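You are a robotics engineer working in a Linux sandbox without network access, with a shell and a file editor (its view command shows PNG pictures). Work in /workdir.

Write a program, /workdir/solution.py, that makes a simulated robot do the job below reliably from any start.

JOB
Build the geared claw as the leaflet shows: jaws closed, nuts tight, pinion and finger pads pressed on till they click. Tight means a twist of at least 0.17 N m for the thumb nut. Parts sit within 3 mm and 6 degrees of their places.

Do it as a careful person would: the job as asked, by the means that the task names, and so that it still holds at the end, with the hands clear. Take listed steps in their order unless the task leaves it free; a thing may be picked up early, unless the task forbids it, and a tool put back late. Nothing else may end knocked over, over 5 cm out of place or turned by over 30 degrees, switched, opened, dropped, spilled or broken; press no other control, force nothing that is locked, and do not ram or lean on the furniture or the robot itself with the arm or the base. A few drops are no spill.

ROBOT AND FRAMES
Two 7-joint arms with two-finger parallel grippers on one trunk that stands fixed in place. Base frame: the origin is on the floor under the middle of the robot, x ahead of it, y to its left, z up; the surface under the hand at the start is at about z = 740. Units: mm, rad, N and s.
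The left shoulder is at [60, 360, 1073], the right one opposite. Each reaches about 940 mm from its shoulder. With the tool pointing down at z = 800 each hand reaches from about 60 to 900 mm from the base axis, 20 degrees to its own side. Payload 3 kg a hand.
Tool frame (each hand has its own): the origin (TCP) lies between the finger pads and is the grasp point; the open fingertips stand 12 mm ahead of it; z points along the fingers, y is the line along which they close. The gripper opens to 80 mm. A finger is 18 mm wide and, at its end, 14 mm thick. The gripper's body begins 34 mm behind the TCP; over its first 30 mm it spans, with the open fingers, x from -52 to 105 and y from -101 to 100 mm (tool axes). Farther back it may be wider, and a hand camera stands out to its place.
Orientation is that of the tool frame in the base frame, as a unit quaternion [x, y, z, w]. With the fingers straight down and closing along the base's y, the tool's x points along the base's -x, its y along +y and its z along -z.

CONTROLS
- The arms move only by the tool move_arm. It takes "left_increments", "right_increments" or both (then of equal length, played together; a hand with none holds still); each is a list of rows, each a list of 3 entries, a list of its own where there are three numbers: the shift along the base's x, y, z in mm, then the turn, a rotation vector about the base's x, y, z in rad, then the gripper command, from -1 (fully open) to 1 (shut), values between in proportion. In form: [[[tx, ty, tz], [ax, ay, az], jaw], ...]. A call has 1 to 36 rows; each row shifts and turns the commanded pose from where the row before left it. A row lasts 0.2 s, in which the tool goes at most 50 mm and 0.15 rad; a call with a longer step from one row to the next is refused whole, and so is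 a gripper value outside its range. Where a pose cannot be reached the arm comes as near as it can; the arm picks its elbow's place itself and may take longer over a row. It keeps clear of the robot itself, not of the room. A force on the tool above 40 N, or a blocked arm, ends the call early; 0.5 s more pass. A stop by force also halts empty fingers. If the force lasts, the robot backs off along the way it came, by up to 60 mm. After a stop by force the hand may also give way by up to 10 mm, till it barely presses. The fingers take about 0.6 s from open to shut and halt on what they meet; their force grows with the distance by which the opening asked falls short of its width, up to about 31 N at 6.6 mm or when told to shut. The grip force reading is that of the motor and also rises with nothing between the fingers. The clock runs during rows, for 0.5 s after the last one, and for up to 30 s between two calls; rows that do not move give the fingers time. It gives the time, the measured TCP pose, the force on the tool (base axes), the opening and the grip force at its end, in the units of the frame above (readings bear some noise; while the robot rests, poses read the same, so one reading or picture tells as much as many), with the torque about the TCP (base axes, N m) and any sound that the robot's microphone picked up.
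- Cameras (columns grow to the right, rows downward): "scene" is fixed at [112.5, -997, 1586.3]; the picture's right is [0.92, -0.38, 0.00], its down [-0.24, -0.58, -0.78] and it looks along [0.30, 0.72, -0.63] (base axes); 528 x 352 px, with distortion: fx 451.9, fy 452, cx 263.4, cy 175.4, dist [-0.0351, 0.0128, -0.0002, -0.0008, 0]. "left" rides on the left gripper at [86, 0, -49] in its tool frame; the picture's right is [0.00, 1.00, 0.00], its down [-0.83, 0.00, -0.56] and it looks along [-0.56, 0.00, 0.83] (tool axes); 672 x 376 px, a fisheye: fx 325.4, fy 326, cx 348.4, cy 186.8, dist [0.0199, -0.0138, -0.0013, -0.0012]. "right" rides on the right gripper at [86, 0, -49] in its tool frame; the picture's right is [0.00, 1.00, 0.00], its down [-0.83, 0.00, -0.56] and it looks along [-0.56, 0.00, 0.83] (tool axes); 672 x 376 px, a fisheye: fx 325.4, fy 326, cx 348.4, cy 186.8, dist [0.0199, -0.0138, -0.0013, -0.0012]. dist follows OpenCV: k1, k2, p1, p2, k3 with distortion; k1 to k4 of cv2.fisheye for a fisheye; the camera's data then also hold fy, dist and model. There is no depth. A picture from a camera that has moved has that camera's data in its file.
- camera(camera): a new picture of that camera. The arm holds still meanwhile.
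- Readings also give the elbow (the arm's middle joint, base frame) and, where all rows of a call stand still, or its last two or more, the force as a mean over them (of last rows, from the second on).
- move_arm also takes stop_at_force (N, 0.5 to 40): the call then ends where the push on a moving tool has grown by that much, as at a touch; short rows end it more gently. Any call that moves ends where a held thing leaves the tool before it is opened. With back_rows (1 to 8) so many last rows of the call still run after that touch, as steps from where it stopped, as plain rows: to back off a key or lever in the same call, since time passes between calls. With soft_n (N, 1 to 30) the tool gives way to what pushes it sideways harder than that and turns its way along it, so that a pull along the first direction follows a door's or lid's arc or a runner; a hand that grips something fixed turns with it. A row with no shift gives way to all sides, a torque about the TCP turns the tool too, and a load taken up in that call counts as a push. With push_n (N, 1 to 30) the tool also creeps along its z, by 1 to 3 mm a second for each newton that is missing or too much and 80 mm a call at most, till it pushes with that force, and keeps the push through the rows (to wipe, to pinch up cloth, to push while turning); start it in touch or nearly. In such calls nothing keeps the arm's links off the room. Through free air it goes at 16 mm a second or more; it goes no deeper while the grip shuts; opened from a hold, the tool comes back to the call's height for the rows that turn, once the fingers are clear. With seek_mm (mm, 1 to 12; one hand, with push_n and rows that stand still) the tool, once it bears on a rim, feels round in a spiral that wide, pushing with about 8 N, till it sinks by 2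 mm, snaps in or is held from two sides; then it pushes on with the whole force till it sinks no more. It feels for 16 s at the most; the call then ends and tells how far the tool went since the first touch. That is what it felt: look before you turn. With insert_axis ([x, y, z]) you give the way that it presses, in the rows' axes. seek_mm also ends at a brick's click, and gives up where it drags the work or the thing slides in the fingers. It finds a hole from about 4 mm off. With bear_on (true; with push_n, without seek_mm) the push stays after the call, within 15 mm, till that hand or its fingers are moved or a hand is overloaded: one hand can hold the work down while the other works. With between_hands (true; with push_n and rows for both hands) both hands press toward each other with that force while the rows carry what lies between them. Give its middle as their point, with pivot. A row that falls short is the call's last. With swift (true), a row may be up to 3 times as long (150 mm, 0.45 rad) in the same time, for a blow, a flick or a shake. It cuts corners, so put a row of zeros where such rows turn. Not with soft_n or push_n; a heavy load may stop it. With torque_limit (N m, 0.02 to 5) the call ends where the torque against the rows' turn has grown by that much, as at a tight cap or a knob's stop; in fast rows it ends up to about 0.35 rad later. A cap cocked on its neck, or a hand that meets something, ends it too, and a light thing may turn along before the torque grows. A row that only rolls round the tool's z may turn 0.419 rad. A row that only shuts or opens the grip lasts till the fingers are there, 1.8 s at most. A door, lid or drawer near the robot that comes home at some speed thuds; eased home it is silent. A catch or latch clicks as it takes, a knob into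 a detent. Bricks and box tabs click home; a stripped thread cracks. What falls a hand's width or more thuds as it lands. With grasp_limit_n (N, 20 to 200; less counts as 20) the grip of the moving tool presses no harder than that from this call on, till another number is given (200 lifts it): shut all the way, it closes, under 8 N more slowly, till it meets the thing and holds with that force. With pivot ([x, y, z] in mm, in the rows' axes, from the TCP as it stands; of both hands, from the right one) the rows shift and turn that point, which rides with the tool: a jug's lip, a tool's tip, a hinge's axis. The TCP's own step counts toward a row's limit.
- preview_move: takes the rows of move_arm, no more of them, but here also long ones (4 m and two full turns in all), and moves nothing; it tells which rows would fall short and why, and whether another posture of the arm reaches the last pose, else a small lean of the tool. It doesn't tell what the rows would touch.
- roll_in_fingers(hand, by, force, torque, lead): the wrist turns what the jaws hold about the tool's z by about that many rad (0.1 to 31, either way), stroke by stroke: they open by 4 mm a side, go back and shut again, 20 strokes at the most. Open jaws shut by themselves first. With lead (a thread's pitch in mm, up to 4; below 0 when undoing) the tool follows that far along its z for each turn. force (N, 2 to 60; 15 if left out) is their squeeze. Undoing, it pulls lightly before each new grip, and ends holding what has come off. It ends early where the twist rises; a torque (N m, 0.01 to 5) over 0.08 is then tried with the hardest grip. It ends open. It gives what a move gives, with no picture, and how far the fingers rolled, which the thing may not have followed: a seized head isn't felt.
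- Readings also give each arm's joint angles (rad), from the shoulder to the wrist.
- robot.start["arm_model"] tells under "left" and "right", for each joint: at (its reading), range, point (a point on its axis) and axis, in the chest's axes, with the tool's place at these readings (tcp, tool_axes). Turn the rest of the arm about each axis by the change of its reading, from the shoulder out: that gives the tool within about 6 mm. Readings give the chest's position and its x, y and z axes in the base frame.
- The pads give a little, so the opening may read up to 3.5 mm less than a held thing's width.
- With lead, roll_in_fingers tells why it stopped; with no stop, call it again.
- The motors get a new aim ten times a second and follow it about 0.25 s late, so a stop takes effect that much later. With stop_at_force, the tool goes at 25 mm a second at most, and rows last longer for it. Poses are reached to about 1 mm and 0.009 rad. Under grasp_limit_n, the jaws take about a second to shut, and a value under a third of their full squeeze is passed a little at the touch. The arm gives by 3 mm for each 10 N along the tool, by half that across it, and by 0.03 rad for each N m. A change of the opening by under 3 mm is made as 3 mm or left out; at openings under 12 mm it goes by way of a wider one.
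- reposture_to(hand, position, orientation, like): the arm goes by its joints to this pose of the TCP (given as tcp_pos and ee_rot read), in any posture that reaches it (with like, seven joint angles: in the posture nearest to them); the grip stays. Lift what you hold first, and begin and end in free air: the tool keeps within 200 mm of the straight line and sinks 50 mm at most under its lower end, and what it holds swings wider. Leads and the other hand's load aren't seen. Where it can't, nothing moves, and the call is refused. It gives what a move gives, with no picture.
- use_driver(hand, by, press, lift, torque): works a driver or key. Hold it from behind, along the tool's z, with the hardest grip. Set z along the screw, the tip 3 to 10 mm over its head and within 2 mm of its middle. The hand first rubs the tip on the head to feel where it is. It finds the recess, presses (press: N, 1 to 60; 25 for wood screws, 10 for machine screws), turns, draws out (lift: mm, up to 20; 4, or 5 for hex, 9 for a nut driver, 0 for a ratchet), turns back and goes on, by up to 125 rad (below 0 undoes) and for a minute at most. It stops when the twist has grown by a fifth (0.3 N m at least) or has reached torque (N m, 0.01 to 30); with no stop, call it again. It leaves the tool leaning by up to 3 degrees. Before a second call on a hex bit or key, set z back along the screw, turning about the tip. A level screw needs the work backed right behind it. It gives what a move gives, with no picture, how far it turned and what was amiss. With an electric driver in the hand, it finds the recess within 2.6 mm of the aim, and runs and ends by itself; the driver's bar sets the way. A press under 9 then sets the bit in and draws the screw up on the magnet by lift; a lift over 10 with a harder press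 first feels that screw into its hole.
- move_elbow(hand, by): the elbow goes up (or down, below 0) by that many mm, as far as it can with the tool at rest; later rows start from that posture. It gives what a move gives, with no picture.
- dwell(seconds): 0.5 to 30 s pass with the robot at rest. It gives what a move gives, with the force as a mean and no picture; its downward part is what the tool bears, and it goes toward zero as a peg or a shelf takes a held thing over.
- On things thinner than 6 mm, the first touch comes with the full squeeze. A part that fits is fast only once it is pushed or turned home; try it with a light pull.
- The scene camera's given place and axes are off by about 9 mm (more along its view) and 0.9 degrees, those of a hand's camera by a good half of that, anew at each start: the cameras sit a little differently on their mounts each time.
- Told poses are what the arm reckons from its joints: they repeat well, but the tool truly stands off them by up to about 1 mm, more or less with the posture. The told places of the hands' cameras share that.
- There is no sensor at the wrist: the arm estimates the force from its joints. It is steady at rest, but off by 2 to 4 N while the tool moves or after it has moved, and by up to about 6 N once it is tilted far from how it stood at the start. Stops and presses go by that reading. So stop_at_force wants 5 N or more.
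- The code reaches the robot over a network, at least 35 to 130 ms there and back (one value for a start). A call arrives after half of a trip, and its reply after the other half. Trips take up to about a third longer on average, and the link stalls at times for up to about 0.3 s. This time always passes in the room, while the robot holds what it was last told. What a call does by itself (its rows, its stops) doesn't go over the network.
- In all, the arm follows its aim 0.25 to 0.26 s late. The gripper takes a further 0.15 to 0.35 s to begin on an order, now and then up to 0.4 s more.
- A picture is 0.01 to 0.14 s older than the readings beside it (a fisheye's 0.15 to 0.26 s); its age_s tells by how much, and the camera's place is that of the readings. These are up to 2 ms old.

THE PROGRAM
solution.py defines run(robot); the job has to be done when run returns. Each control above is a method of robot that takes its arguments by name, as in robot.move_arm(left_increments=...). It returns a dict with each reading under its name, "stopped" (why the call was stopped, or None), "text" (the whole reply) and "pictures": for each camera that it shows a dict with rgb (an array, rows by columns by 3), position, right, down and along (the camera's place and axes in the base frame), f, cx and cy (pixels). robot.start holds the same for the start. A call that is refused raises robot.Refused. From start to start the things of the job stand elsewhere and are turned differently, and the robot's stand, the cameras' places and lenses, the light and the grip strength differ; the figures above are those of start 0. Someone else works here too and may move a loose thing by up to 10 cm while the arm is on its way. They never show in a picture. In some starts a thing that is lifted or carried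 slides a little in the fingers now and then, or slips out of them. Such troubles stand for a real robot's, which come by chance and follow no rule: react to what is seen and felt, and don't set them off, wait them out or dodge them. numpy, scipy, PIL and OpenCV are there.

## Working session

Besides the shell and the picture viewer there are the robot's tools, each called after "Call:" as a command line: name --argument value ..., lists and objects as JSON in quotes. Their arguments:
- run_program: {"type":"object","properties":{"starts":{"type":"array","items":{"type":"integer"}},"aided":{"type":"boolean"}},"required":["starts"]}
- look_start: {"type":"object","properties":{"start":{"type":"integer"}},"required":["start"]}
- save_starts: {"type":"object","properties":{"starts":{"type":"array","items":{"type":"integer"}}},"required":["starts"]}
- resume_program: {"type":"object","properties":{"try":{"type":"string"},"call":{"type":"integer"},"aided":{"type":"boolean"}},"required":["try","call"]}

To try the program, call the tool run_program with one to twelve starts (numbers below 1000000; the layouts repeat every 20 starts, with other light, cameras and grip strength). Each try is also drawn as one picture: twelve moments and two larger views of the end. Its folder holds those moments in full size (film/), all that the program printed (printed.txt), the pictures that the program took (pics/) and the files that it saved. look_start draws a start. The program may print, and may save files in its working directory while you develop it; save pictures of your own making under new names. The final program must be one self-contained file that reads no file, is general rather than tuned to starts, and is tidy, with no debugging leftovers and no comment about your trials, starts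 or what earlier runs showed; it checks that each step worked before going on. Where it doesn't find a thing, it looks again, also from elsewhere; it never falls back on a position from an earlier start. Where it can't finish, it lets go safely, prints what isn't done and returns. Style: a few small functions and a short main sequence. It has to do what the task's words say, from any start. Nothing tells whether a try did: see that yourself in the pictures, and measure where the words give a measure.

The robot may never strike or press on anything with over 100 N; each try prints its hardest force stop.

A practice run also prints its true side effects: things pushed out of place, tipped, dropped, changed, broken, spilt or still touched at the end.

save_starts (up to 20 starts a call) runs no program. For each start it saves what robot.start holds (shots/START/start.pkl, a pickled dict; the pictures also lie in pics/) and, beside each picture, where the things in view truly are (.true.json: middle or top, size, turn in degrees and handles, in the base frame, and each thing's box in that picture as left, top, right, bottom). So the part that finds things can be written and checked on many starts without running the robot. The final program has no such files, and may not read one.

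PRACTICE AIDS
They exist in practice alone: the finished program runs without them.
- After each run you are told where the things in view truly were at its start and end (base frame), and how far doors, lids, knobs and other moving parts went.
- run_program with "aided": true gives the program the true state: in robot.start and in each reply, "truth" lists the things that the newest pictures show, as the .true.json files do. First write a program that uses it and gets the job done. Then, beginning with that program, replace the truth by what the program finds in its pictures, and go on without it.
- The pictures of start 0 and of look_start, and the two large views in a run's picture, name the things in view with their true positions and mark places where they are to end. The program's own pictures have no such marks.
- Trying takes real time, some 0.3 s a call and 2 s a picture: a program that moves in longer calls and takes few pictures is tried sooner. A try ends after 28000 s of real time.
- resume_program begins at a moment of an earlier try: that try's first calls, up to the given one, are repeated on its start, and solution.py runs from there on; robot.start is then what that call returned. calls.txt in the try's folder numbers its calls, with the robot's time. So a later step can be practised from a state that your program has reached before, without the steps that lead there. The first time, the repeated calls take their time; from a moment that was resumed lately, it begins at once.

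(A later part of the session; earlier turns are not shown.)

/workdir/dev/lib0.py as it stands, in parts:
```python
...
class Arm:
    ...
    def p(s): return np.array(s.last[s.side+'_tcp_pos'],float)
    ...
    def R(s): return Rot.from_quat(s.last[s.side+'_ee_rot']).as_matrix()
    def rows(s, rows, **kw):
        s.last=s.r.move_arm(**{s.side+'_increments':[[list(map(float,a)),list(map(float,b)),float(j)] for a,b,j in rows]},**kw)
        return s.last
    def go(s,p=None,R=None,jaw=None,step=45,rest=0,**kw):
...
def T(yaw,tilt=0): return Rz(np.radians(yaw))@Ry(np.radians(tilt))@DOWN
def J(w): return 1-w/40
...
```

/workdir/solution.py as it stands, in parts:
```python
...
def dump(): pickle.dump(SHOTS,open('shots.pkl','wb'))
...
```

```bash
cd /workdir && cat > dev/e6.py <<'EOF'
Z=((0,0,0),(0,0,0))
def path(a,p,y0,y1,t0,t1):
    n=int(max(1,abs(y1-y0)//20,abs(t1-t0)//20))+1; R=a.R; rows=[]
    d=(np.array(p,float)-a.p)/n
    for k in range(1,n+1):
        R2=T(y0+(y1-y0)*k/n,t0+(t1-t0)*k/n); rows.append([d.tolist(),Rot.from_matrix(R2@R.T).as_rotvec().tolist(),a.jaw]); R=R2
    return rows
def run(robot):
    L=Arm(robot,'left'); A=Arm(robot,'right')
    B=[t for t in robot.start['truth'] if t['name']=='claw base'][0]['centre']
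    A.go([400,-450,1050]); L.go([B[0]-130,B[1]+120,950],jaw=J(25))
    for yaw in (-210,-180,-150,-120,-90,-60,-30,0,30,60,90,120):
        r=robot.preview_move(left_increments=path(L,L.p+[0,0,-170],0,yaw,0,70)); print(yaw,r['text'][:260].replace('\n',' | '))
    print(r.keys())
    for k in range(1,5): L.go(R=T(15*k,0))
    for tilt in (45,55,62,68,74,80):
        L.go([B[0]-130,B[1]+120,820],T(60,tilt)); L.go([B[0]-130,B[1]+120,790]); L.go([B[0]-130,B[1]+120,755],step=3,stop_at_force=6)
        a=np.radians(tilt); print(tilt,'tip corner above board',round(L.p[2]-12*np.cos(a)-9*np.sin(a)-754,1),L.last['left_joint angles'],L.last['left_elbow'],L.last['left_wrist_torque'])
        L.go(L.p+[0,0,40])
    L.go([B[0]-130,B[1]+120,850],T(60,0))
    for tilt in (-15,-22,-30,-36):
        L.go([B[0]-130,B[1]+120,820],T(60,tilt)); L.go([B[0]-130,B[1]+120,795]); L.go([B[0]-130,B[1]+120,755],step=3,stop_at_force=6)
        a=np.radians(-tilt); print(tilt,'tip corner above board',round(L.p[2]-12*np.cos(a)-9*np.sin(a)-754,1),L.last['left_joint angles'],L.last['left_elbow'])
        L.go(L.p+[0,0,40])
EOF
cat dev/lib0.py dev/e6.py > solution.py
```

```text
(no output)
```

Call:
run_program --starts '[6,3,1]' --aided true

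```text
start 6: the program ran to its end; ended at 61 s after 59 calls; force stops 1, the hardest at 40 N; side effects: none; picture: runs/008_start6/film.png
truly, at the start (base frame, mm): micro servo middle [580.0, -164.0, 770.0], turned 73.0 degrees; bridge plate middle [355.0, -340.0, 765.0], turned -90.0 degrees; red jaw middle [496.0, 70.0, 771.0], turned -90.0 degrees; nylon spacer middle [576.0, 130.0, 759.0], turned -168.0 degrees; green jaw middle [496.0, -310.0, 771.0], turned -90.0 degrees; nylon spacer middle [405.0, 165.0, 759.0], turned 0.0 degrees; white pinion middle [334.0, -183.0, 764.0], turned 153.0 degrees; thumb nut middle [268.0, -66.0, 746.0], turned 159.0 degrees; finger pad middle [444.0, -15.0, 761.0], turned -5.0 degrees; thumb nut middle [425.0, -246.0, 760.0], turned -103.0 degrees; finger pad middle [536.0, -5.0, 761.0], turned -73.0 degrees; claw base middle [470.0, -120.0, 786.0], turned -90.0 degrees; claw project board middle [440.0, -120.0, 751.0], turned -90.0 degrees; geared claw leaflet middle [762.0, -167.0, 873.0], turned -92.0 degrees
truly, at the end (base frame, mm): micro servo middle [580.0, -164.0, 770.0], turned 73.0 degrees; bridge plate middle [355.0, -340.0, 765.0], turned -90.0 degrees; red jaw middle [496.0, 70.0, 771.0], turned -90.0 degrees; nylon spacer middle [576.0, 130.0, 759.0], turned -168.0 degrees; green jaw middle [496.0, -310.0, 771.0], turned -90.0 degrees; nylon spacer middle [405.0, 165.0, 759.0], turned 0.0 degrees; white pinion middle [334.0, -183.0, 764.0], turned 153.0 degrees; thumb nut middle [268.0, -66.0, 746.0], turned 159.0 degrees; finger pad middle [444.0, -15.0, 761.0], turned -5.0 degrees; thumb nut middle [425.0, -246.0, 760.0], turned -103.0 degrees; finger pad middle [536.0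, -5.0, 761.0], turned -73.0 degrees; claw project board middle [440.0, -120.0, 751.0], turned -90.0 degrees; claw base middle [470.0, -120.0, 786.0], turned -90.0 degrees; geared claw leaflet middle [762.0, -167.0, 873.0], turned -92.0 degrees
395, 1.412, 0.785, 0.325] [270.9, 269.9, 1304.9] [-0.39, 0.04, 0.21]
stopped stopped in row 6 (left hand): the force on the tool changed by as much as was asked; the commanded pose now lies on the row's line, as far along as the tool got
62 tip corner above board 11.7 [0.222, 0.562, 0.365, 2.382, 1.401, 0.915, 0.281] [280.9, 280.0, 1298.9] [-0.41, -0.32, 0.23]
stopped stopped in row 3 (left hand): the force on the tool changed by as much as was asked; the commanded pose now lies on the row's line, as far along as the tool got
68 tip corner above board 18.6 [0.18, 0.588, 0.363, 2.372, 1.396, 1.007, 0.26] [290.0, 288.0, 1293.0] [-0.26, -0.12, 0.21]
stopped stopped in row 2 (left hand): the force on the tool changed by as much as was asked; the commanded pose now lies on the row's line, as far along as the tool got
74 tip corner above board 25.2 [0.143, 0.623, 0.363, 2.353, 1.374, 1.103, 0.241] [299.9, 295.9, 1285.0] [0.03, -0.31, 0.1]
stopped stopped in row 1 (left hand): the force on the tool passed its limit at 40 N (the readings are from after the stop); the commanded pose is now the measured one
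stopped stopped in row 2 (left hand): the force on the tool changed by as much as was asked; the commanded pose now lies on the row's line, as far along as the tool got
80 tip corner above board 31.7 [0.106, 0.663, 0.367, 2.334, 1.363, 1.19, 0.22] [311.2, 303.1, 1275.0] [-0.38, -0.17, 0.57]
stopped stopped in row 12 (left hand): the force on the tool changed by as much as was asked; the commanded pose now lies on the row's line, as far along as the tool got
-15 tip corner above board 0.3 [1.796, 0.593, -0.717, 2.419, 0.398, 0.443, 1.805] [62.0, 126.1, 1300.0]
stopped stopped in row 11 (left hand): the force on the tool changed by as much as was asked; the commanded pose now lies on the row's line, as far along as the tool got
-22 tip corner above board 0.1 [1.993, 0.733, -0.867, 2.37, 0.461, 0.555, 1.822] [14.0, 104.8, 1271.9]
stopped stopped in row 11 (left hand): the force on the tool changed by as much as was asked; the commanded pose now lies on the row's line, as far along as the tool got
-30 tip corner above board 0.4 [2.149, 0.911, -0.977, 2.311, 0.532, 0.702, 1.817] [-33.8, 90.0, 1230.0]
stopped stopped in row 11 (left hand): the force on the tool changed by as much as was asked; the commanded pose now lies on the row's line, as far along as the tool got
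-36 tip corner above board 1.1 [2.196, 1.0, -1.009, 2.264, 0.504, 0.791, 1.855] [-53.2, 84.0, 1207.0]

start 3: the program ran to its end; ended at 57 s after 59 calls; force stops 1, the hardest at 40 N; side effects: none; picture: runs/008_start3/film.png
truly, at the start (base frame, mm): micro servo middle [781.0, 12.0, 770.0], turned 90.0 degrees; bridge plate middle [555.0, -240.0, 765.0], turned -90.0 degrees; red jaw middle [696.0, 170.0, 771.0], turned -90.0 degrees; nylon spacer middle [457.0, -9.0, 745.0], turned 39.0 degrees; green jaw middle [696.0, -210.0, 771.0], turned -90.0 degrees; nylon spacer middle [554.0, 320.0, 745.0], turned 172.0 degrees; white pinion middle [740.0, -130.0, 764.0], turned -90.0 degrees; thumb nut middle [466.0, -146.0, 752.0], turned -94.0 degrees; finger pad middle [660.0, 95.0, 761.0], turned 90.0 degrees; thumb nut middle [470.0, -207.0, 750.0], turned -96.0 degrees; finger pad middle [696.0, 101.0, 761.0], turned -167.0 degrees; claw base middle [670.0, -20.0, 786.0], turned -90.0 degrees; claw project board middle [640.0, -20.0, 751.0], turned -90.0 degrees; geared claw leaflet middle [930.0, -74.0, 873.0], turned -90.0 degrees
truly, at the end (base frame, mm): micro servo middle [781.0, 12.0, 770.0], turned 90.0 degrees; bridge plate middle [555.0, -240.0, 765.0], turned -90.0 degrees; red jaw middle [696.0, 170.0, 771.0], turned -90.0 degrees; nylon spacer middle [457.0, -9.0, 745.0], turned 39.0 degrees; green jaw middle [696.0, -210.0, 771.0], turned -90.0 degrees; nylon spacer middle [554.0, 320.0, 745.0], turned 172.0 degrees; white pinion middle [740.0, -130.0, 764.0], turned -90.0 degrees; thumb nut middle [466.0, -146.0, 752.0], turned -94.0 degrees; finger pad middle [660.0, 95.0, 761.0], turned 90.0 degrees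; thumb nut middle [470.0, -207.0, 750.0], turned -96.0 degrees; finger pad middle [696.0, 101.0, 761.0], turned -167.0 degrees; claw project board middle [640.0, -20.0, 751.0], turned -90.0 degrees; claw base middle [670.0, -20.0, 786.0], turned -90.0 degrees; geared claw leaflet middle [930.0, -74.0, 873.0], turned -90.0 degrees
53, 1.011, 0.593] [334.1, 345.1, 1250.9] [0.25, -0.02, 0.1]
stopped stopped in row 6 (left hand): the force on the tool changed by as much as was asked; the commanded pose now lies on the row's line, as far along as the tool got
62 tip corner above board 10.9 [-0.08, 0.789, 0.323, 1.916, 0.876, 1.124, 0.576] [340.9, 356.0, 1240.0] [0.34, -0.15, 0.35]
stopped stopped in row 3 (left hand): the force on the tool changed by as much as was asked; the commanded pose now lies on the row's line, as far along as the tool got
68 tip corner above board 18.1 [-0.119, 0.826, 0.337, 1.881, 0.895, 1.216, 0.557] [346.0, 367.0, 1229.9] [0.11, 0.14, 0.25]
stopped stopped in row 2 (left hand): the force on the tool changed by as much as was asked; the commanded pose now lies on the row's line, as far along as the tool got
74 tip corner above board 25.3 [-0.152, 0.867, 0.349, 1.845, 0.911, 1.306, 0.55] [351.9, 375.9, 1217.9] [0.31, -0.24, 0.21]
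stopped stopped in row 1 (left hand): the force on the tool passed its limit at 40 N (the readings are from after the stop); the commanded pose is now the measured one
stopped stopped in row 2 (left hand): the force on the tool changed by as much as was asked; the commanded pose now lies on the row's line, as far along as the tool got
80 tip corner above board 32.8 [-0.187, 0.916, 0.367, 1.808, 0.929, 1.398, 0.538] [358.1, 386.0, 1203.9] [0.18, 0.13, 0.14]
stopped stopped in row 12 (left hand): the force on the tool changed by as much as was asked; the commanded pose now lies on the row's line, as far along as the tool got
-15 tip corner above board 0.3 [0.855, 0.585, -0.309, 2.185, -0.222, 0.422, 1.848] [236.0, 195.1, 1293.0]
stopped stopped in row 12 (left hand): the force on the tool changed by as much as was asked; the commanded pose now lies on the row's line, as far along as the tool got
-22 tip corner above board 0.3 [1.162, 0.672, -0.569, 2.178, -0.093, 0.44, 1.817] [200.0, 147.0, 1276.9]
stopped stopped in row 11 (left hand): the force on the tool changed by as much as was asked; the commanded pose now lies on the row's line, as far along as the tool got
-30 tip corner above board 0.2 [1.412, 0.812, -0.768, 2.161, 0.047, 0.482, 1.789] [159.3, 102.8, 1248.1]
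stopped stopped in row 10 (left hand): the force on the tool changed by as much as was asked; the commanded pose now lies on the row's line, as far along as the tool got
-36 tip corner above board 1.4 [1.531, 0.913, -0.857, 2.136, 0.101, 0.534, 1.794] [134.0, 80.0, 1223.9]

start 1: the program ran to its end; ended at 58 s after 59 calls; force stops 1, the hardest at 40 N; side effects: none; picture: runs/008_start1/film.png
truly, at the start (base frame, mm): micro servo middle [675.0, 138.0, 770.0], turned -19.0 degrees; bridge plate middle [455.0, -190.0, 765.0], turned -90.0 degrees; red jaw middle [596.0, 220.0, 771.0], turned -90.0 degrees; nylon spacer middle [512.0, 256.0, 759.0], turned 175.0 degrees; green jaw middle [596.0, -160.0, 771.0], turned -90.0 degrees; nylon spacer middle [381.0, -23.0, 759.0], turned 0.0 degrees; white pinion middle [444.0, 62.0, 764.0], turned 36.0 degrees; thumb nut middle [690.0, -155.0, 760.0], turned -144.0 degrees; finger pad middle [545.0, 166.0, 761.0], turned 108.0 degrees; thumb nut middle [698.0, -107.0, 760.0], turned 29.0 degrees; finger pad middle [499.0, 134.0, 761.0], turned -2.0 degrees; claw base middle [570.0, 30.0, 786.0], turned -90.0 degrees; claw project board middle [540.0, 30.0, 751.0], turned -90.0 degrees; orange t-shirt middle [1012.0, 452.0, 1085.0], its own corners (two of the hem, then the upper outer ends) [[985.0, 493.0, 1051.0], [1022.0, 454.0, 1051.0], [988.0, 342.0, 1051.0], [978.0, 420.0, 1051.0]], the middle of its top edge [997.0, 429.0, 1120.0], 16% lying open; geared claw leaflet middle [869.0, 63.0, 873.0], turned -87.0 degrees; purple t-shirt middle [1018.0, -300.0, 1085.0], its own corners (two of the hem, then the upper outer ends) [[1069.0, -311.0, 1052.0], [1063.0, -274.0, 1051.0],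 [991.0, -241.0, 1051.0], [1024.0, -411.0, 1057.0]], the middle of its top edge [970.0, -313.0, 1051.0], 17% lying open
truly, at the end (base frame, mm): micro servo middle [675.0, 138.0, 770.0], turned -19.0 degrees; bridge plate middle [455.0, -190.0, 765.0], turned -90.0 degrees; red jaw middle [596.0, 220.0, 771.0], turned -90.0 degrees; nylon spacer middle [512.0, 256.0, 759.0], turned 175.0 degrees; green jaw middle [596.0, -160.0, 771.0], turned -90.0 degrees; nylon spacer middle [381.0, -23.0, 759.0], turned 0.0 degrees; white pinion middle [444.0, 62.0, 764.0], turned 36.0 degrees; thumb nut middle [690.0, -155.0, 760.0], turned -144.0 degrees; finger pad middle [545.0, 166.0, 761.0], turned 108.0 degrees; thumb nut middle [698.0, -107.0, 760.0], turned 29.0 degrees; finger pad middle [499.0, 134.0, 761.0], turned -2.0 degrees; claw project board middle [540.0, 30.0, 751.0], turned -90.0 degrees; claw base middle [570.0, 30.0, 786.0], turned -90.0 degrees; geared claw leaflet middle [869.0, 63.0, 873.0], turned -87.0 degrees
, 0.983, 0.374] [295.9, 346.2, 1299.1] [0.37, -0.17, -0.24]
stopped stopped in row 5 (left hand): the force on the tool changed by as much as was asked; the commanded pose now lies on the row's line, as far along as the tool got
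62 tip corner above board 11.1 [-0.066, 0.592, 0.23, 2.272, 0.99, 1.107, 0.356] [304.0, 357.1, 1290.1] [0.47, -0.17, -0.25]
stopped stopped in row 3 (left hand): the force on the tool changed by as much as was asked; the commanded pose now lies on the row's line, as far along as the tool got
68 tip corner above board 18.7 [-0.103, 0.628, 0.232, 2.238, 0.99, 1.21, 0.34] [311.1, 367.1, 1280.9] [0.51, -0.24, -0.12]
stopped stopped in row 2 (left hand): the force on the tool changed by as much as was asked; the commanded pose now lies on the row's line, as far along as the tool got
74 tip corner above board 25.2 [-0.136, 0.668, 0.236, 2.204, 0.99, 1.304, 0.328] [318.9, 376.1, 1271.0] [0.61, -0.27, -0.26]
stopped stopped in row 1 (left hand): the force on the tool passed its limit at 40 N (the readings are from after the stop); the commanded pose is now the measured one
stopped stopped in row 2 (left hand): the force on the tool changed by as much as was asked; the commanded pose now lies on the row's line, as far along as the tool got
80 tip corner above board 32.6 [-0.171, 0.717, 0.243, 2.164, 0.984, 1.405, 0.321] [328.0, 385.9, 1258.1] [0.52, -0.36, -0.18]
stopped stopped in row 12 (left hand): the force on the tool changed by as much as was asked; the commanded pose now lies on the row's line, as far along as the tool got
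-15 tip corner above board -0.1 [1.134, 0.447, -0.531, 2.56, -0.178, 0.223, 1.857] [182.9, 196.2, 1327.1]
stopped stopped in row 12 (left hand): the force on the tool changed by as much as was asked; the commanded pose now lies on the row's line, as far along as the tool got
-22 tip corner above board -0.3 [1.487, 0.578, -0.77, 2.548, 0.086, 0.26, 1.749] [136.1, 143.0, 1304.9]
stopped stopped in row 11 (left hand): the force on the tool changed by as much as was asked; the commanded pose now lies on the row's line, as far along as the tool got
-30 tip corner above board -0.2 [1.726, 0.749, -0.904, 2.517, 0.239, 0.337, 1.723] [85.1, 100.0, 1270.1]
stopped stopped in row 11 (left hand): the force on the tool changed by as much as was asked; the commanded pose now lies on the row's line, as far along as the tool got
-36 tip corner above board 1.0 [1.833, 0.853, -0.956, 2.496, 0.279, 0.398, 1.745] [55.9, 82.1, 1244.8]
```

```bash
cd /workdir; ls -ld --time-style=full-iso runs/00[89]* runs/010*; grep -v ^stopped runs/008*/printed.txt | cut -c1-280;  grep tip runs/009*/printed.txt | cut -c1-150
```

```text
drwxr-xr-x 4 agent agent 4096 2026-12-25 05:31:40.223789329 +0000 runs/008_start1
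drwxr-xr-x 4 agent agent 4096 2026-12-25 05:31:37.859789329 +0000 runs/008_start3
drwxr-xr-x 4 agent agent 4096 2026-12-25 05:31:46.459789329 +0000 runs/008_start6
runs/008_start1/printed.txt:-210 every row is in reach
runs/008_start1/printed.txt:-180 every row is in reach
runs/008_start1/printed.txt:-150 every row is in reach
runs/008_start1/printed.txt:-120 every row is in reach
runs/008_start1/printed.txt:-90 every row is in reach
runs/008_start1/printed.txt:-60 every row is in reach
runs/008_start1/printed.txt:-30 every row is in reach
runs/008_start1/printed.txt:0 every row is in reach
runs/008_start1/printed.txt:30 every row is in reach
runs/008_start1/printed.txt:60 every row is in reach
runs/008_start1/printed.txt:90 every row is in reach
runs/008_start1/printed.txt:120 every row is in reach
runs/008_start1/printed.txt:dict_keys(['stopped', 'text', 'every row is in reach', 'truth', 'pictures'])
runs/008_start1/printed.txt:45 tip corner above board 0.4 [0.044, 0.492, 0.237, 2.37, 0.977, 0.805, 0.436] [279.1, 331.0, 1314.1] [0.33, 0.05, -0.23]
runs/008_start1/printed.txt:55 tip corner above board 2.5 [-0.023, 0.557, 0.23, 2.309, 0.993, 0.983, 0.374] [295.9, 346.2, 1299.1] [0.37, -0.17, -0.24]
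runs/008_start1/printed.txt:62 tip corner above board 11.1 [-0.066, 0.592, 0.23, 2.272, 0.99, 1.107, 0.356] [304.0, 357.1, 1290.1] [0.47, -0.17, -0.25]
runs/008_start1/printed.txt:68 tip corner above board 18.7 [-0.103, 0.628, 0.232, 2.238, 0.99, 1.21, 0.34] [311.1, 367.1, 1280.9] [0.51, -0.24, -0.12]
runs/008_start1/printed.txt:74 tip corner above board 25.2 [-0.136, 0.668, 0.236, 2.204, 0.99, 1.304, 0.328] [318.9, 376.1, 1271.0] [0.61, -0.27, -0.26]
runs/008_start1/printed.txt:80 tip corner above board 32.6 [-0.171, 0.717, 0.243, 2.164, 0.984, 1.405, 0.321] [328.0, 385.9, 1258.1] [0.52, -0.36, -0.18]
runs/008_start1/printed.txt:-15 tip corner above board -0.1 [1.134, 0.447, -0.531, 2.56, -0.178, 0.223, 1.857] [182.9, 196.2, 1327.1]
runs/008_start1/printed.txt:-22 tip corner above board -0.3 [1.487, 0.578, -0.77, 2.548, 0.086, 0.26, 1.749] [136.1, 143.0, 1304.9]
runs/008_start1/printed.txt:-30 tip corner above board -0.2 [1.726, 0.749, -0.904, 2.517, 0.239, 0.337, 1.723] [85.1, 100.0, 1270.1]
runs/008_start1/printed.txt:-36 tip corner above board 1.0 [1.833, 0.853, -0.956, 2.496, 0.279, 0.398, 1.745] [55.9, 82.1, 1244.8]
runs/008_start3/printed.txt:-210 left hand would fall short: row 11 (row 11: joint 5 at its end (1 is at the shoulder); short by 10.0 mm and 0.227 rad; no clear posture reaches the last pose from here; it does with the tool turned by [0.07, -0.052, 0.244] rad about the base axes)
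runs/008_start3/printed.txt:-180 every row is in reach
runs/008_start3/printed.txt:-150 every row is in reach
runs/008_start3/printed.txt:-120 every row is in reach
runs/008_start3/printed.txt:-90 every row is in reach
runs/008_start3/printed.txt:-60 every row is in reach
runs/008_start3/printed.txt:-30 every row is in reach
runs/008_start3/printed.txt:0 every row is in reach
runs/008_start3/printed.txt:30 every row is in reach
runs/008_start3/printed.txt:60 every row is in reach
runs/008_start3/printed.txt:90 every row is in reach
runs/008_start3/printed.txt:120 every row is in reach
runs/008_start3/printed.txt:dict_keys(['stopped', 'text', 'every row is in reach', 'truth', 'pictures'])
runs/008_start3/printed.txt:45 tip corner above board 0.5 [0.04, 0.684, 0.284, 2.018, 0.801, 0.857, 0.663] [320.0, 326.0, 1268.0] [0.1, -0.1, 0.3]
runs/008_start3/printed.txt:55 tip corner above board 2.4 [-0.037, 0.75, 0.307, 1.958, 0.853, 1.011, 0.593] [334.1, 345.1, 1250.9] [0.25, -0.02, 0.1]
runs/008_start3/printed.txt:62 tip corner above board 10.9 [-0.08, 0.789, 0.323, 1.916, 0.876, 1.124, 0.576] [340.9, 356.0, 1240.0] [0.34, -0.15, 0.35]
runs/008_start3/printed.txt:68 tip corner above board 18.1 [-0.119, 0.826, 0.337, 1.881, 0.895, 1.216, 0.557] [346.0, 367.0, 1229.9] [0.11, 0.14, 0.25]
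runs/008_start3/printed.txt:74 tip corner above board 25.3 [-0.152, 0.867, 0.349, 1.845, 0.911, 1.306, 0.55] [351.9, 375.9, 1217.9] [0.31, -0.24, 0.21]
runs/008_start3/printed.txt:80 tip corner above board 32.8 [-0.187, 0.916, 0.367, 1.808, 0.929, 1.398, 0.538] [358.1, 386.0, 1203.9] [0.18, 0.13, 0.14]
runs/008_start3/printed.txt:-15 tip corner above board 0.3 [0.855, 0.585, -0.309, 2.185, -0.222, 0.422, 1.848] [236.0, 195.1, 1293.0]
runs/008_start3/printed.txt:-22 tip corner above board 0.3 [1.162, 0.672, -0.569, 2.178, -0.093, 0.44, 1.817] [200.0, 147.0, 1276.9]
runs/008_start3/printed.txt:-30 tip corner above board 0.2 [1.412, 0.812, -0.768, 2.161, 0.047, 0.482, 1.789] [159.3, 102.8, 1248.1]
runs/008_start3/printed.txt:-36 tip corner above board 1.4 [1.531, 0.913, -0.857, 2.136, 0.101, 0.534, 1.794] [134.0, 80.0, 1223.9]
runs/008_start6/printed.txt:-210 every row is in reach
runs/008_start6/printed.txt:-180 every row is in reach
runs/008_start6/printed.txt:-150 every row is in reach
runs/008_start6/printed.txt:-120 every row is in reach
runs/008_start6/printed.txt:-90 every row is in reach
runs/008_start6/printed.txt:-60 every row is in reach
runs/008_start6/printed.txt:-30 every row is in reach
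runs/008_start6/printed.txt:0 every row is in reach
runs/008_start6/printed.txt:30 every row is in reach
runs/008_start6/printed.txt:60 every row is in reach
runs/008_start6/printed.txt:90 every row is in reach
runs/008_start6/printed.txt:120 every row is in reach
runs/008_start6/printed.txt:dict_keys(['stopped', 'text', 'every row is in reach', 'truth', 'pictures'])
runs/008_start6/printed.txt:45 tip corner above board 0.5 [0.353, 0.49, 0.375, 2.412, 1.382, 0.613, 0.417] [252.9, 256.9, 1315.9] [-0.15, -0.07, 0.05]
runs/008_start6/printed.txt:55 tip corner above board 2.6 [0.276, 0.536, 0.367, 2.395, 1.412, 0.785, 0.325] [270.9, 269.9, 1304.9] [-0.39, 0.04, 0.21]
runs/008_start6/printed.txt:62 tip corner above board 11.7 [0.222, 0.562, 0.365, 2.382, 1.401, 0.915, 0.281] [280.9, 280.0, 1298.9] [-0.41, -0.32, 0.23]
runs/008_start6/printed.txt:68 tip corner above board 18.6 [0.18, 0.588, 0.363, 2.372, 1.396, 1.007, 0.26] [290.0, 288.0, 1293.0] [-0.26, -0.12, 0.21]
runs/008_start6/printed.txt:74 tip corner above board 25.2 [0.143, 0.623, 0.363, 2.353, 1.374, 1.103, 0.241] [299.9, 295.9, 1285.0] [0.03, -0.31, 0.1]
runs/008_start6/printed.txt:80 tip corner above board 31.7 [0.106, 0.663, 0.367, 2.334, 1.363, 1.19, 0.22] [311.2, 303.1, 1275.0] [-0.38, -0.17, 0.57]
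runs/008_start6/printed.txt:-15 tip corner above board 0.3 [1.796, 0.593, -0.717, 2.419, 0.398, 0.443, 1.805] [62.0, 126.1, 1300.0]
runs/008_start6/printed.txt:-22 tip corner above board 0.1 [1.993, 0.733, -0.867, 2.37, 0.461, 0.555, 1.822] [14.0, 104.8, 1271.9]
runs/008_start6/printed.txt:-30 tip corner above board 0.4 [2.149, 0.911, -0.977, 2.311, 0.532, 0.702, 1.817] [-33.8, 90.0, 1230.0]
runs/008_start6/printed.txt:-36 tip corner above board 1.1 [2.196, 1.0, -1.009, 2.264, 0.504, 0.791, 1.855] [-53.2, 84.0, 1207.0]ls: cannot access 'runs/010*': No such file or directory
grep: runs/009*/printed.txt: No such file or directory
```

```bash
cd /workdir && cat > dev/mot.py <<'EOF'
import numpy as np, cv2, pickle
from scipy.spatial.transform import Rotation
TABLE, BOARD, PLATE = 740.0, 754.0, 778.0
MOUNT = np.array([86.0, 0.0, -49.0])
LENS = Rotation.from_rotvec([0, -0.5955, 0]).as_matrix() @ np.array([[0., -1, 0], [1, 0, 0], [0, 0, 1]])
def turn(axis, degrees):
    return Rotation.from_euler(axis, degrees, degrees=True).as_matrix()
def attitude(yaw, tilt=0.0):
    return turn("z", yaw) @ turn("y", tilt + 180)
def wrap(a, period=360.0):
    return (a + period / 2) % period - period / 2
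class Hand:
    def __init__(self, robot, side):
        self.robot, self.side, self.reply = robot, side, robot.start
        self.sign = 1 if side == "left" else -1
        self.shoulder = np.array([60.0, 360.0 * self.sign, 1073.0])
        self.yaw = self.tilt = 0.0; self.opening = 80.0
    def read(self, name): return np.array(self.reply[f"{self.side}_{name}"], float)
    @property
    def pos(self): return self.read("tcp_pos")
    def easy_yaw(self, pos):
        d = np.asarray(pos) - self.shoulder
        return np.degrees(np.arctan2(d[1], d[0])) - 45 * self.sign
    def reach(self, pos, yaw, tilt):
        z = attitude(yaw, tilt)[:, 2]; v = pos - 207 * z - self.shoulder; a = v @ z
        return np.hypot(a, np.linalg.norm(v - a * z) - 88)
    def move(self, pos=None, yaw=None, tilt=None, opening=None, step=48, rest=0, **options):
        pos = self.pos if pos is None else np.asarray(pos, float)
        tilt = self.tilt if tilt is None else tilt
        easy = self.easy_yaw(pos)
        yaw = self.yaw if yaw is None else easy + wrap(yaw - easy)
        self.opening = opening if opening is not None else self.opening
        n = int(max(np.linalg.norm(pos - self.pos) / step, np.hypot(yaw - self.yaw, tilt - self.tilt) / 7.8)) + 1
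        last = Rotation.from_quat(self.read("ee_rot")).as_matrix(); rows = []
        for k in np.arange(1, n + 1) / n:
            axes = attitude(self.yaw + k * (yaw - self.yaw), self.tilt + k * (tilt - self.tilt))
            rows.append([((pos - self.pos) / n).tolist(), Rotation.from_matrix(axes @ last.T).as_rotvec().tolist(), 1 - self.opening / 40]); last = axes
        rows += [[[0, 0, 0], [0, 0, 0], 1 - self.opening / 40]] * rest
        self.yaw, self.tilt = yaw, tilt
        for k in range(0, len(rows), 36):
            self.reply = self.robot.move_arm(**{f"{self.side}_increments": rows[k:k + 36]}, **options)
        if np.linalg.norm(self.pos-pos)>3 or self.reply['stopped']: print('SHORT',self.side,pos,yaw,tilt,self.pos,self.reply['stopped'],self.read('joint angles'))
    def eye(self,target,dist,yaw,tilt):
        R=attitude(yaw,tilt); return np.array(target,float)-(R@LENS)[:,2]*dist-R@MOUNT
    def shot(self,tag):
        r=self.robot.camera(camera=self.side); pc=dict(r['pictures'][self.side])
        pc.update(tag=tag,tcp=self.pos,side=self.side,truth=r.get('truth'),yaw=self.yaw,tilt=self.tilt,w=float(self.read('grip_width')),q=self.read('joint angles'))
        SHOTS.append(pc); return pc
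SHOTS=[]
EOF
cat > dev/d1.py <<'EOF'
def run(robot):
    H=[Hand(robot,s) for s in ('left','right')]
    things={}
    def upd(tr):
        for t in tr or []:
            if 'shirt' in t['name']: continue
            things[(t['name'],tuple(t['centre']))]=t
    upd(robot.start['truth'])
    B=np.array([t for t in things.values() if t['name']=='claw base'][0]['centre']); B[2]=780
    try:
        for h in H: h.move([330,520*h.sign,1090])
        h=H[1]; h.move([480,-60,1090],0,5,rest=2); upd(h.shot('first')['truth'])
        for h in H[::-1]:
            s=h.sign
            for yaw,tilt,d in ((0,0,215),(-45,-15,190),(-90,0,190),(-135,10,190),(-180,28,200)):
                h.move(h.eye(B,d,yaw*s,tilt),yaw*s,tilt,rest=2); upd(h.shot('cal')['truth'])
            for dx,dy,tilt in ((-90,60,20),(-90,240,20),(70,190,0)):
                h.move(h.eye([B[0]+dx,B[1]+s*dy,754],320,0,tilt),0,tilt,rest=2); upd(h.shot('survey')['truth'])
            todo=[t for t in things.values() if not t['name'].startswith(('claw','geared')) and (t['centre'][1]-B[1])*s>0]
            for t in sorted(todo,key=lambda t:t['centre'][0]):
                c=np.array(t['centre']); c[2]=762
                far=c[0]-B[0]>90
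                h.move(h.pos+[0,0,max(0,860-h.pos[2])]) if h.pos[2]<840 else None
                for yaw,tilt in (((0,-10),(-40,-10)) if far else ((0,0),(-90,0))):
                    h.move(h.eye(c,170,yaw*s,tilt),yaw*s,tilt,rest=2); h.shot(t['name'])['target']=t
            h.move(h.pos+[0,0,100]); h.move([330,520*s,1090],0,0)
    finally:
        pickle.dump(SHOTS,open('shots.pkl','wb'))
EOF
cat dev/mot.py dev/d1.py > solution.py; python3 -c "
exec(open('/workdir/dev/mot.py').read()); print(LENS.T, attitude(0), attitude(0,30))"
```

```text
[[ 0.          1.          0.        ]
 [-0.82786814  0.         -0.56092276]
 [-0.56092276  0.          0.82786814]] [[-1.0000000e+00  0.0000000e+00  1.2246468e-16]
 [ 0.0000000e+00  1.0000000e+00  0.0000000e+00]
 [-1.2246468e-16  0.0000000e+00 -1.0000000e+00]] [[-0.8660254  0.        -0.5      ]
 [ 0.         1.         0.       ]
 [ 0.5        0.        -0.8660254]]
```

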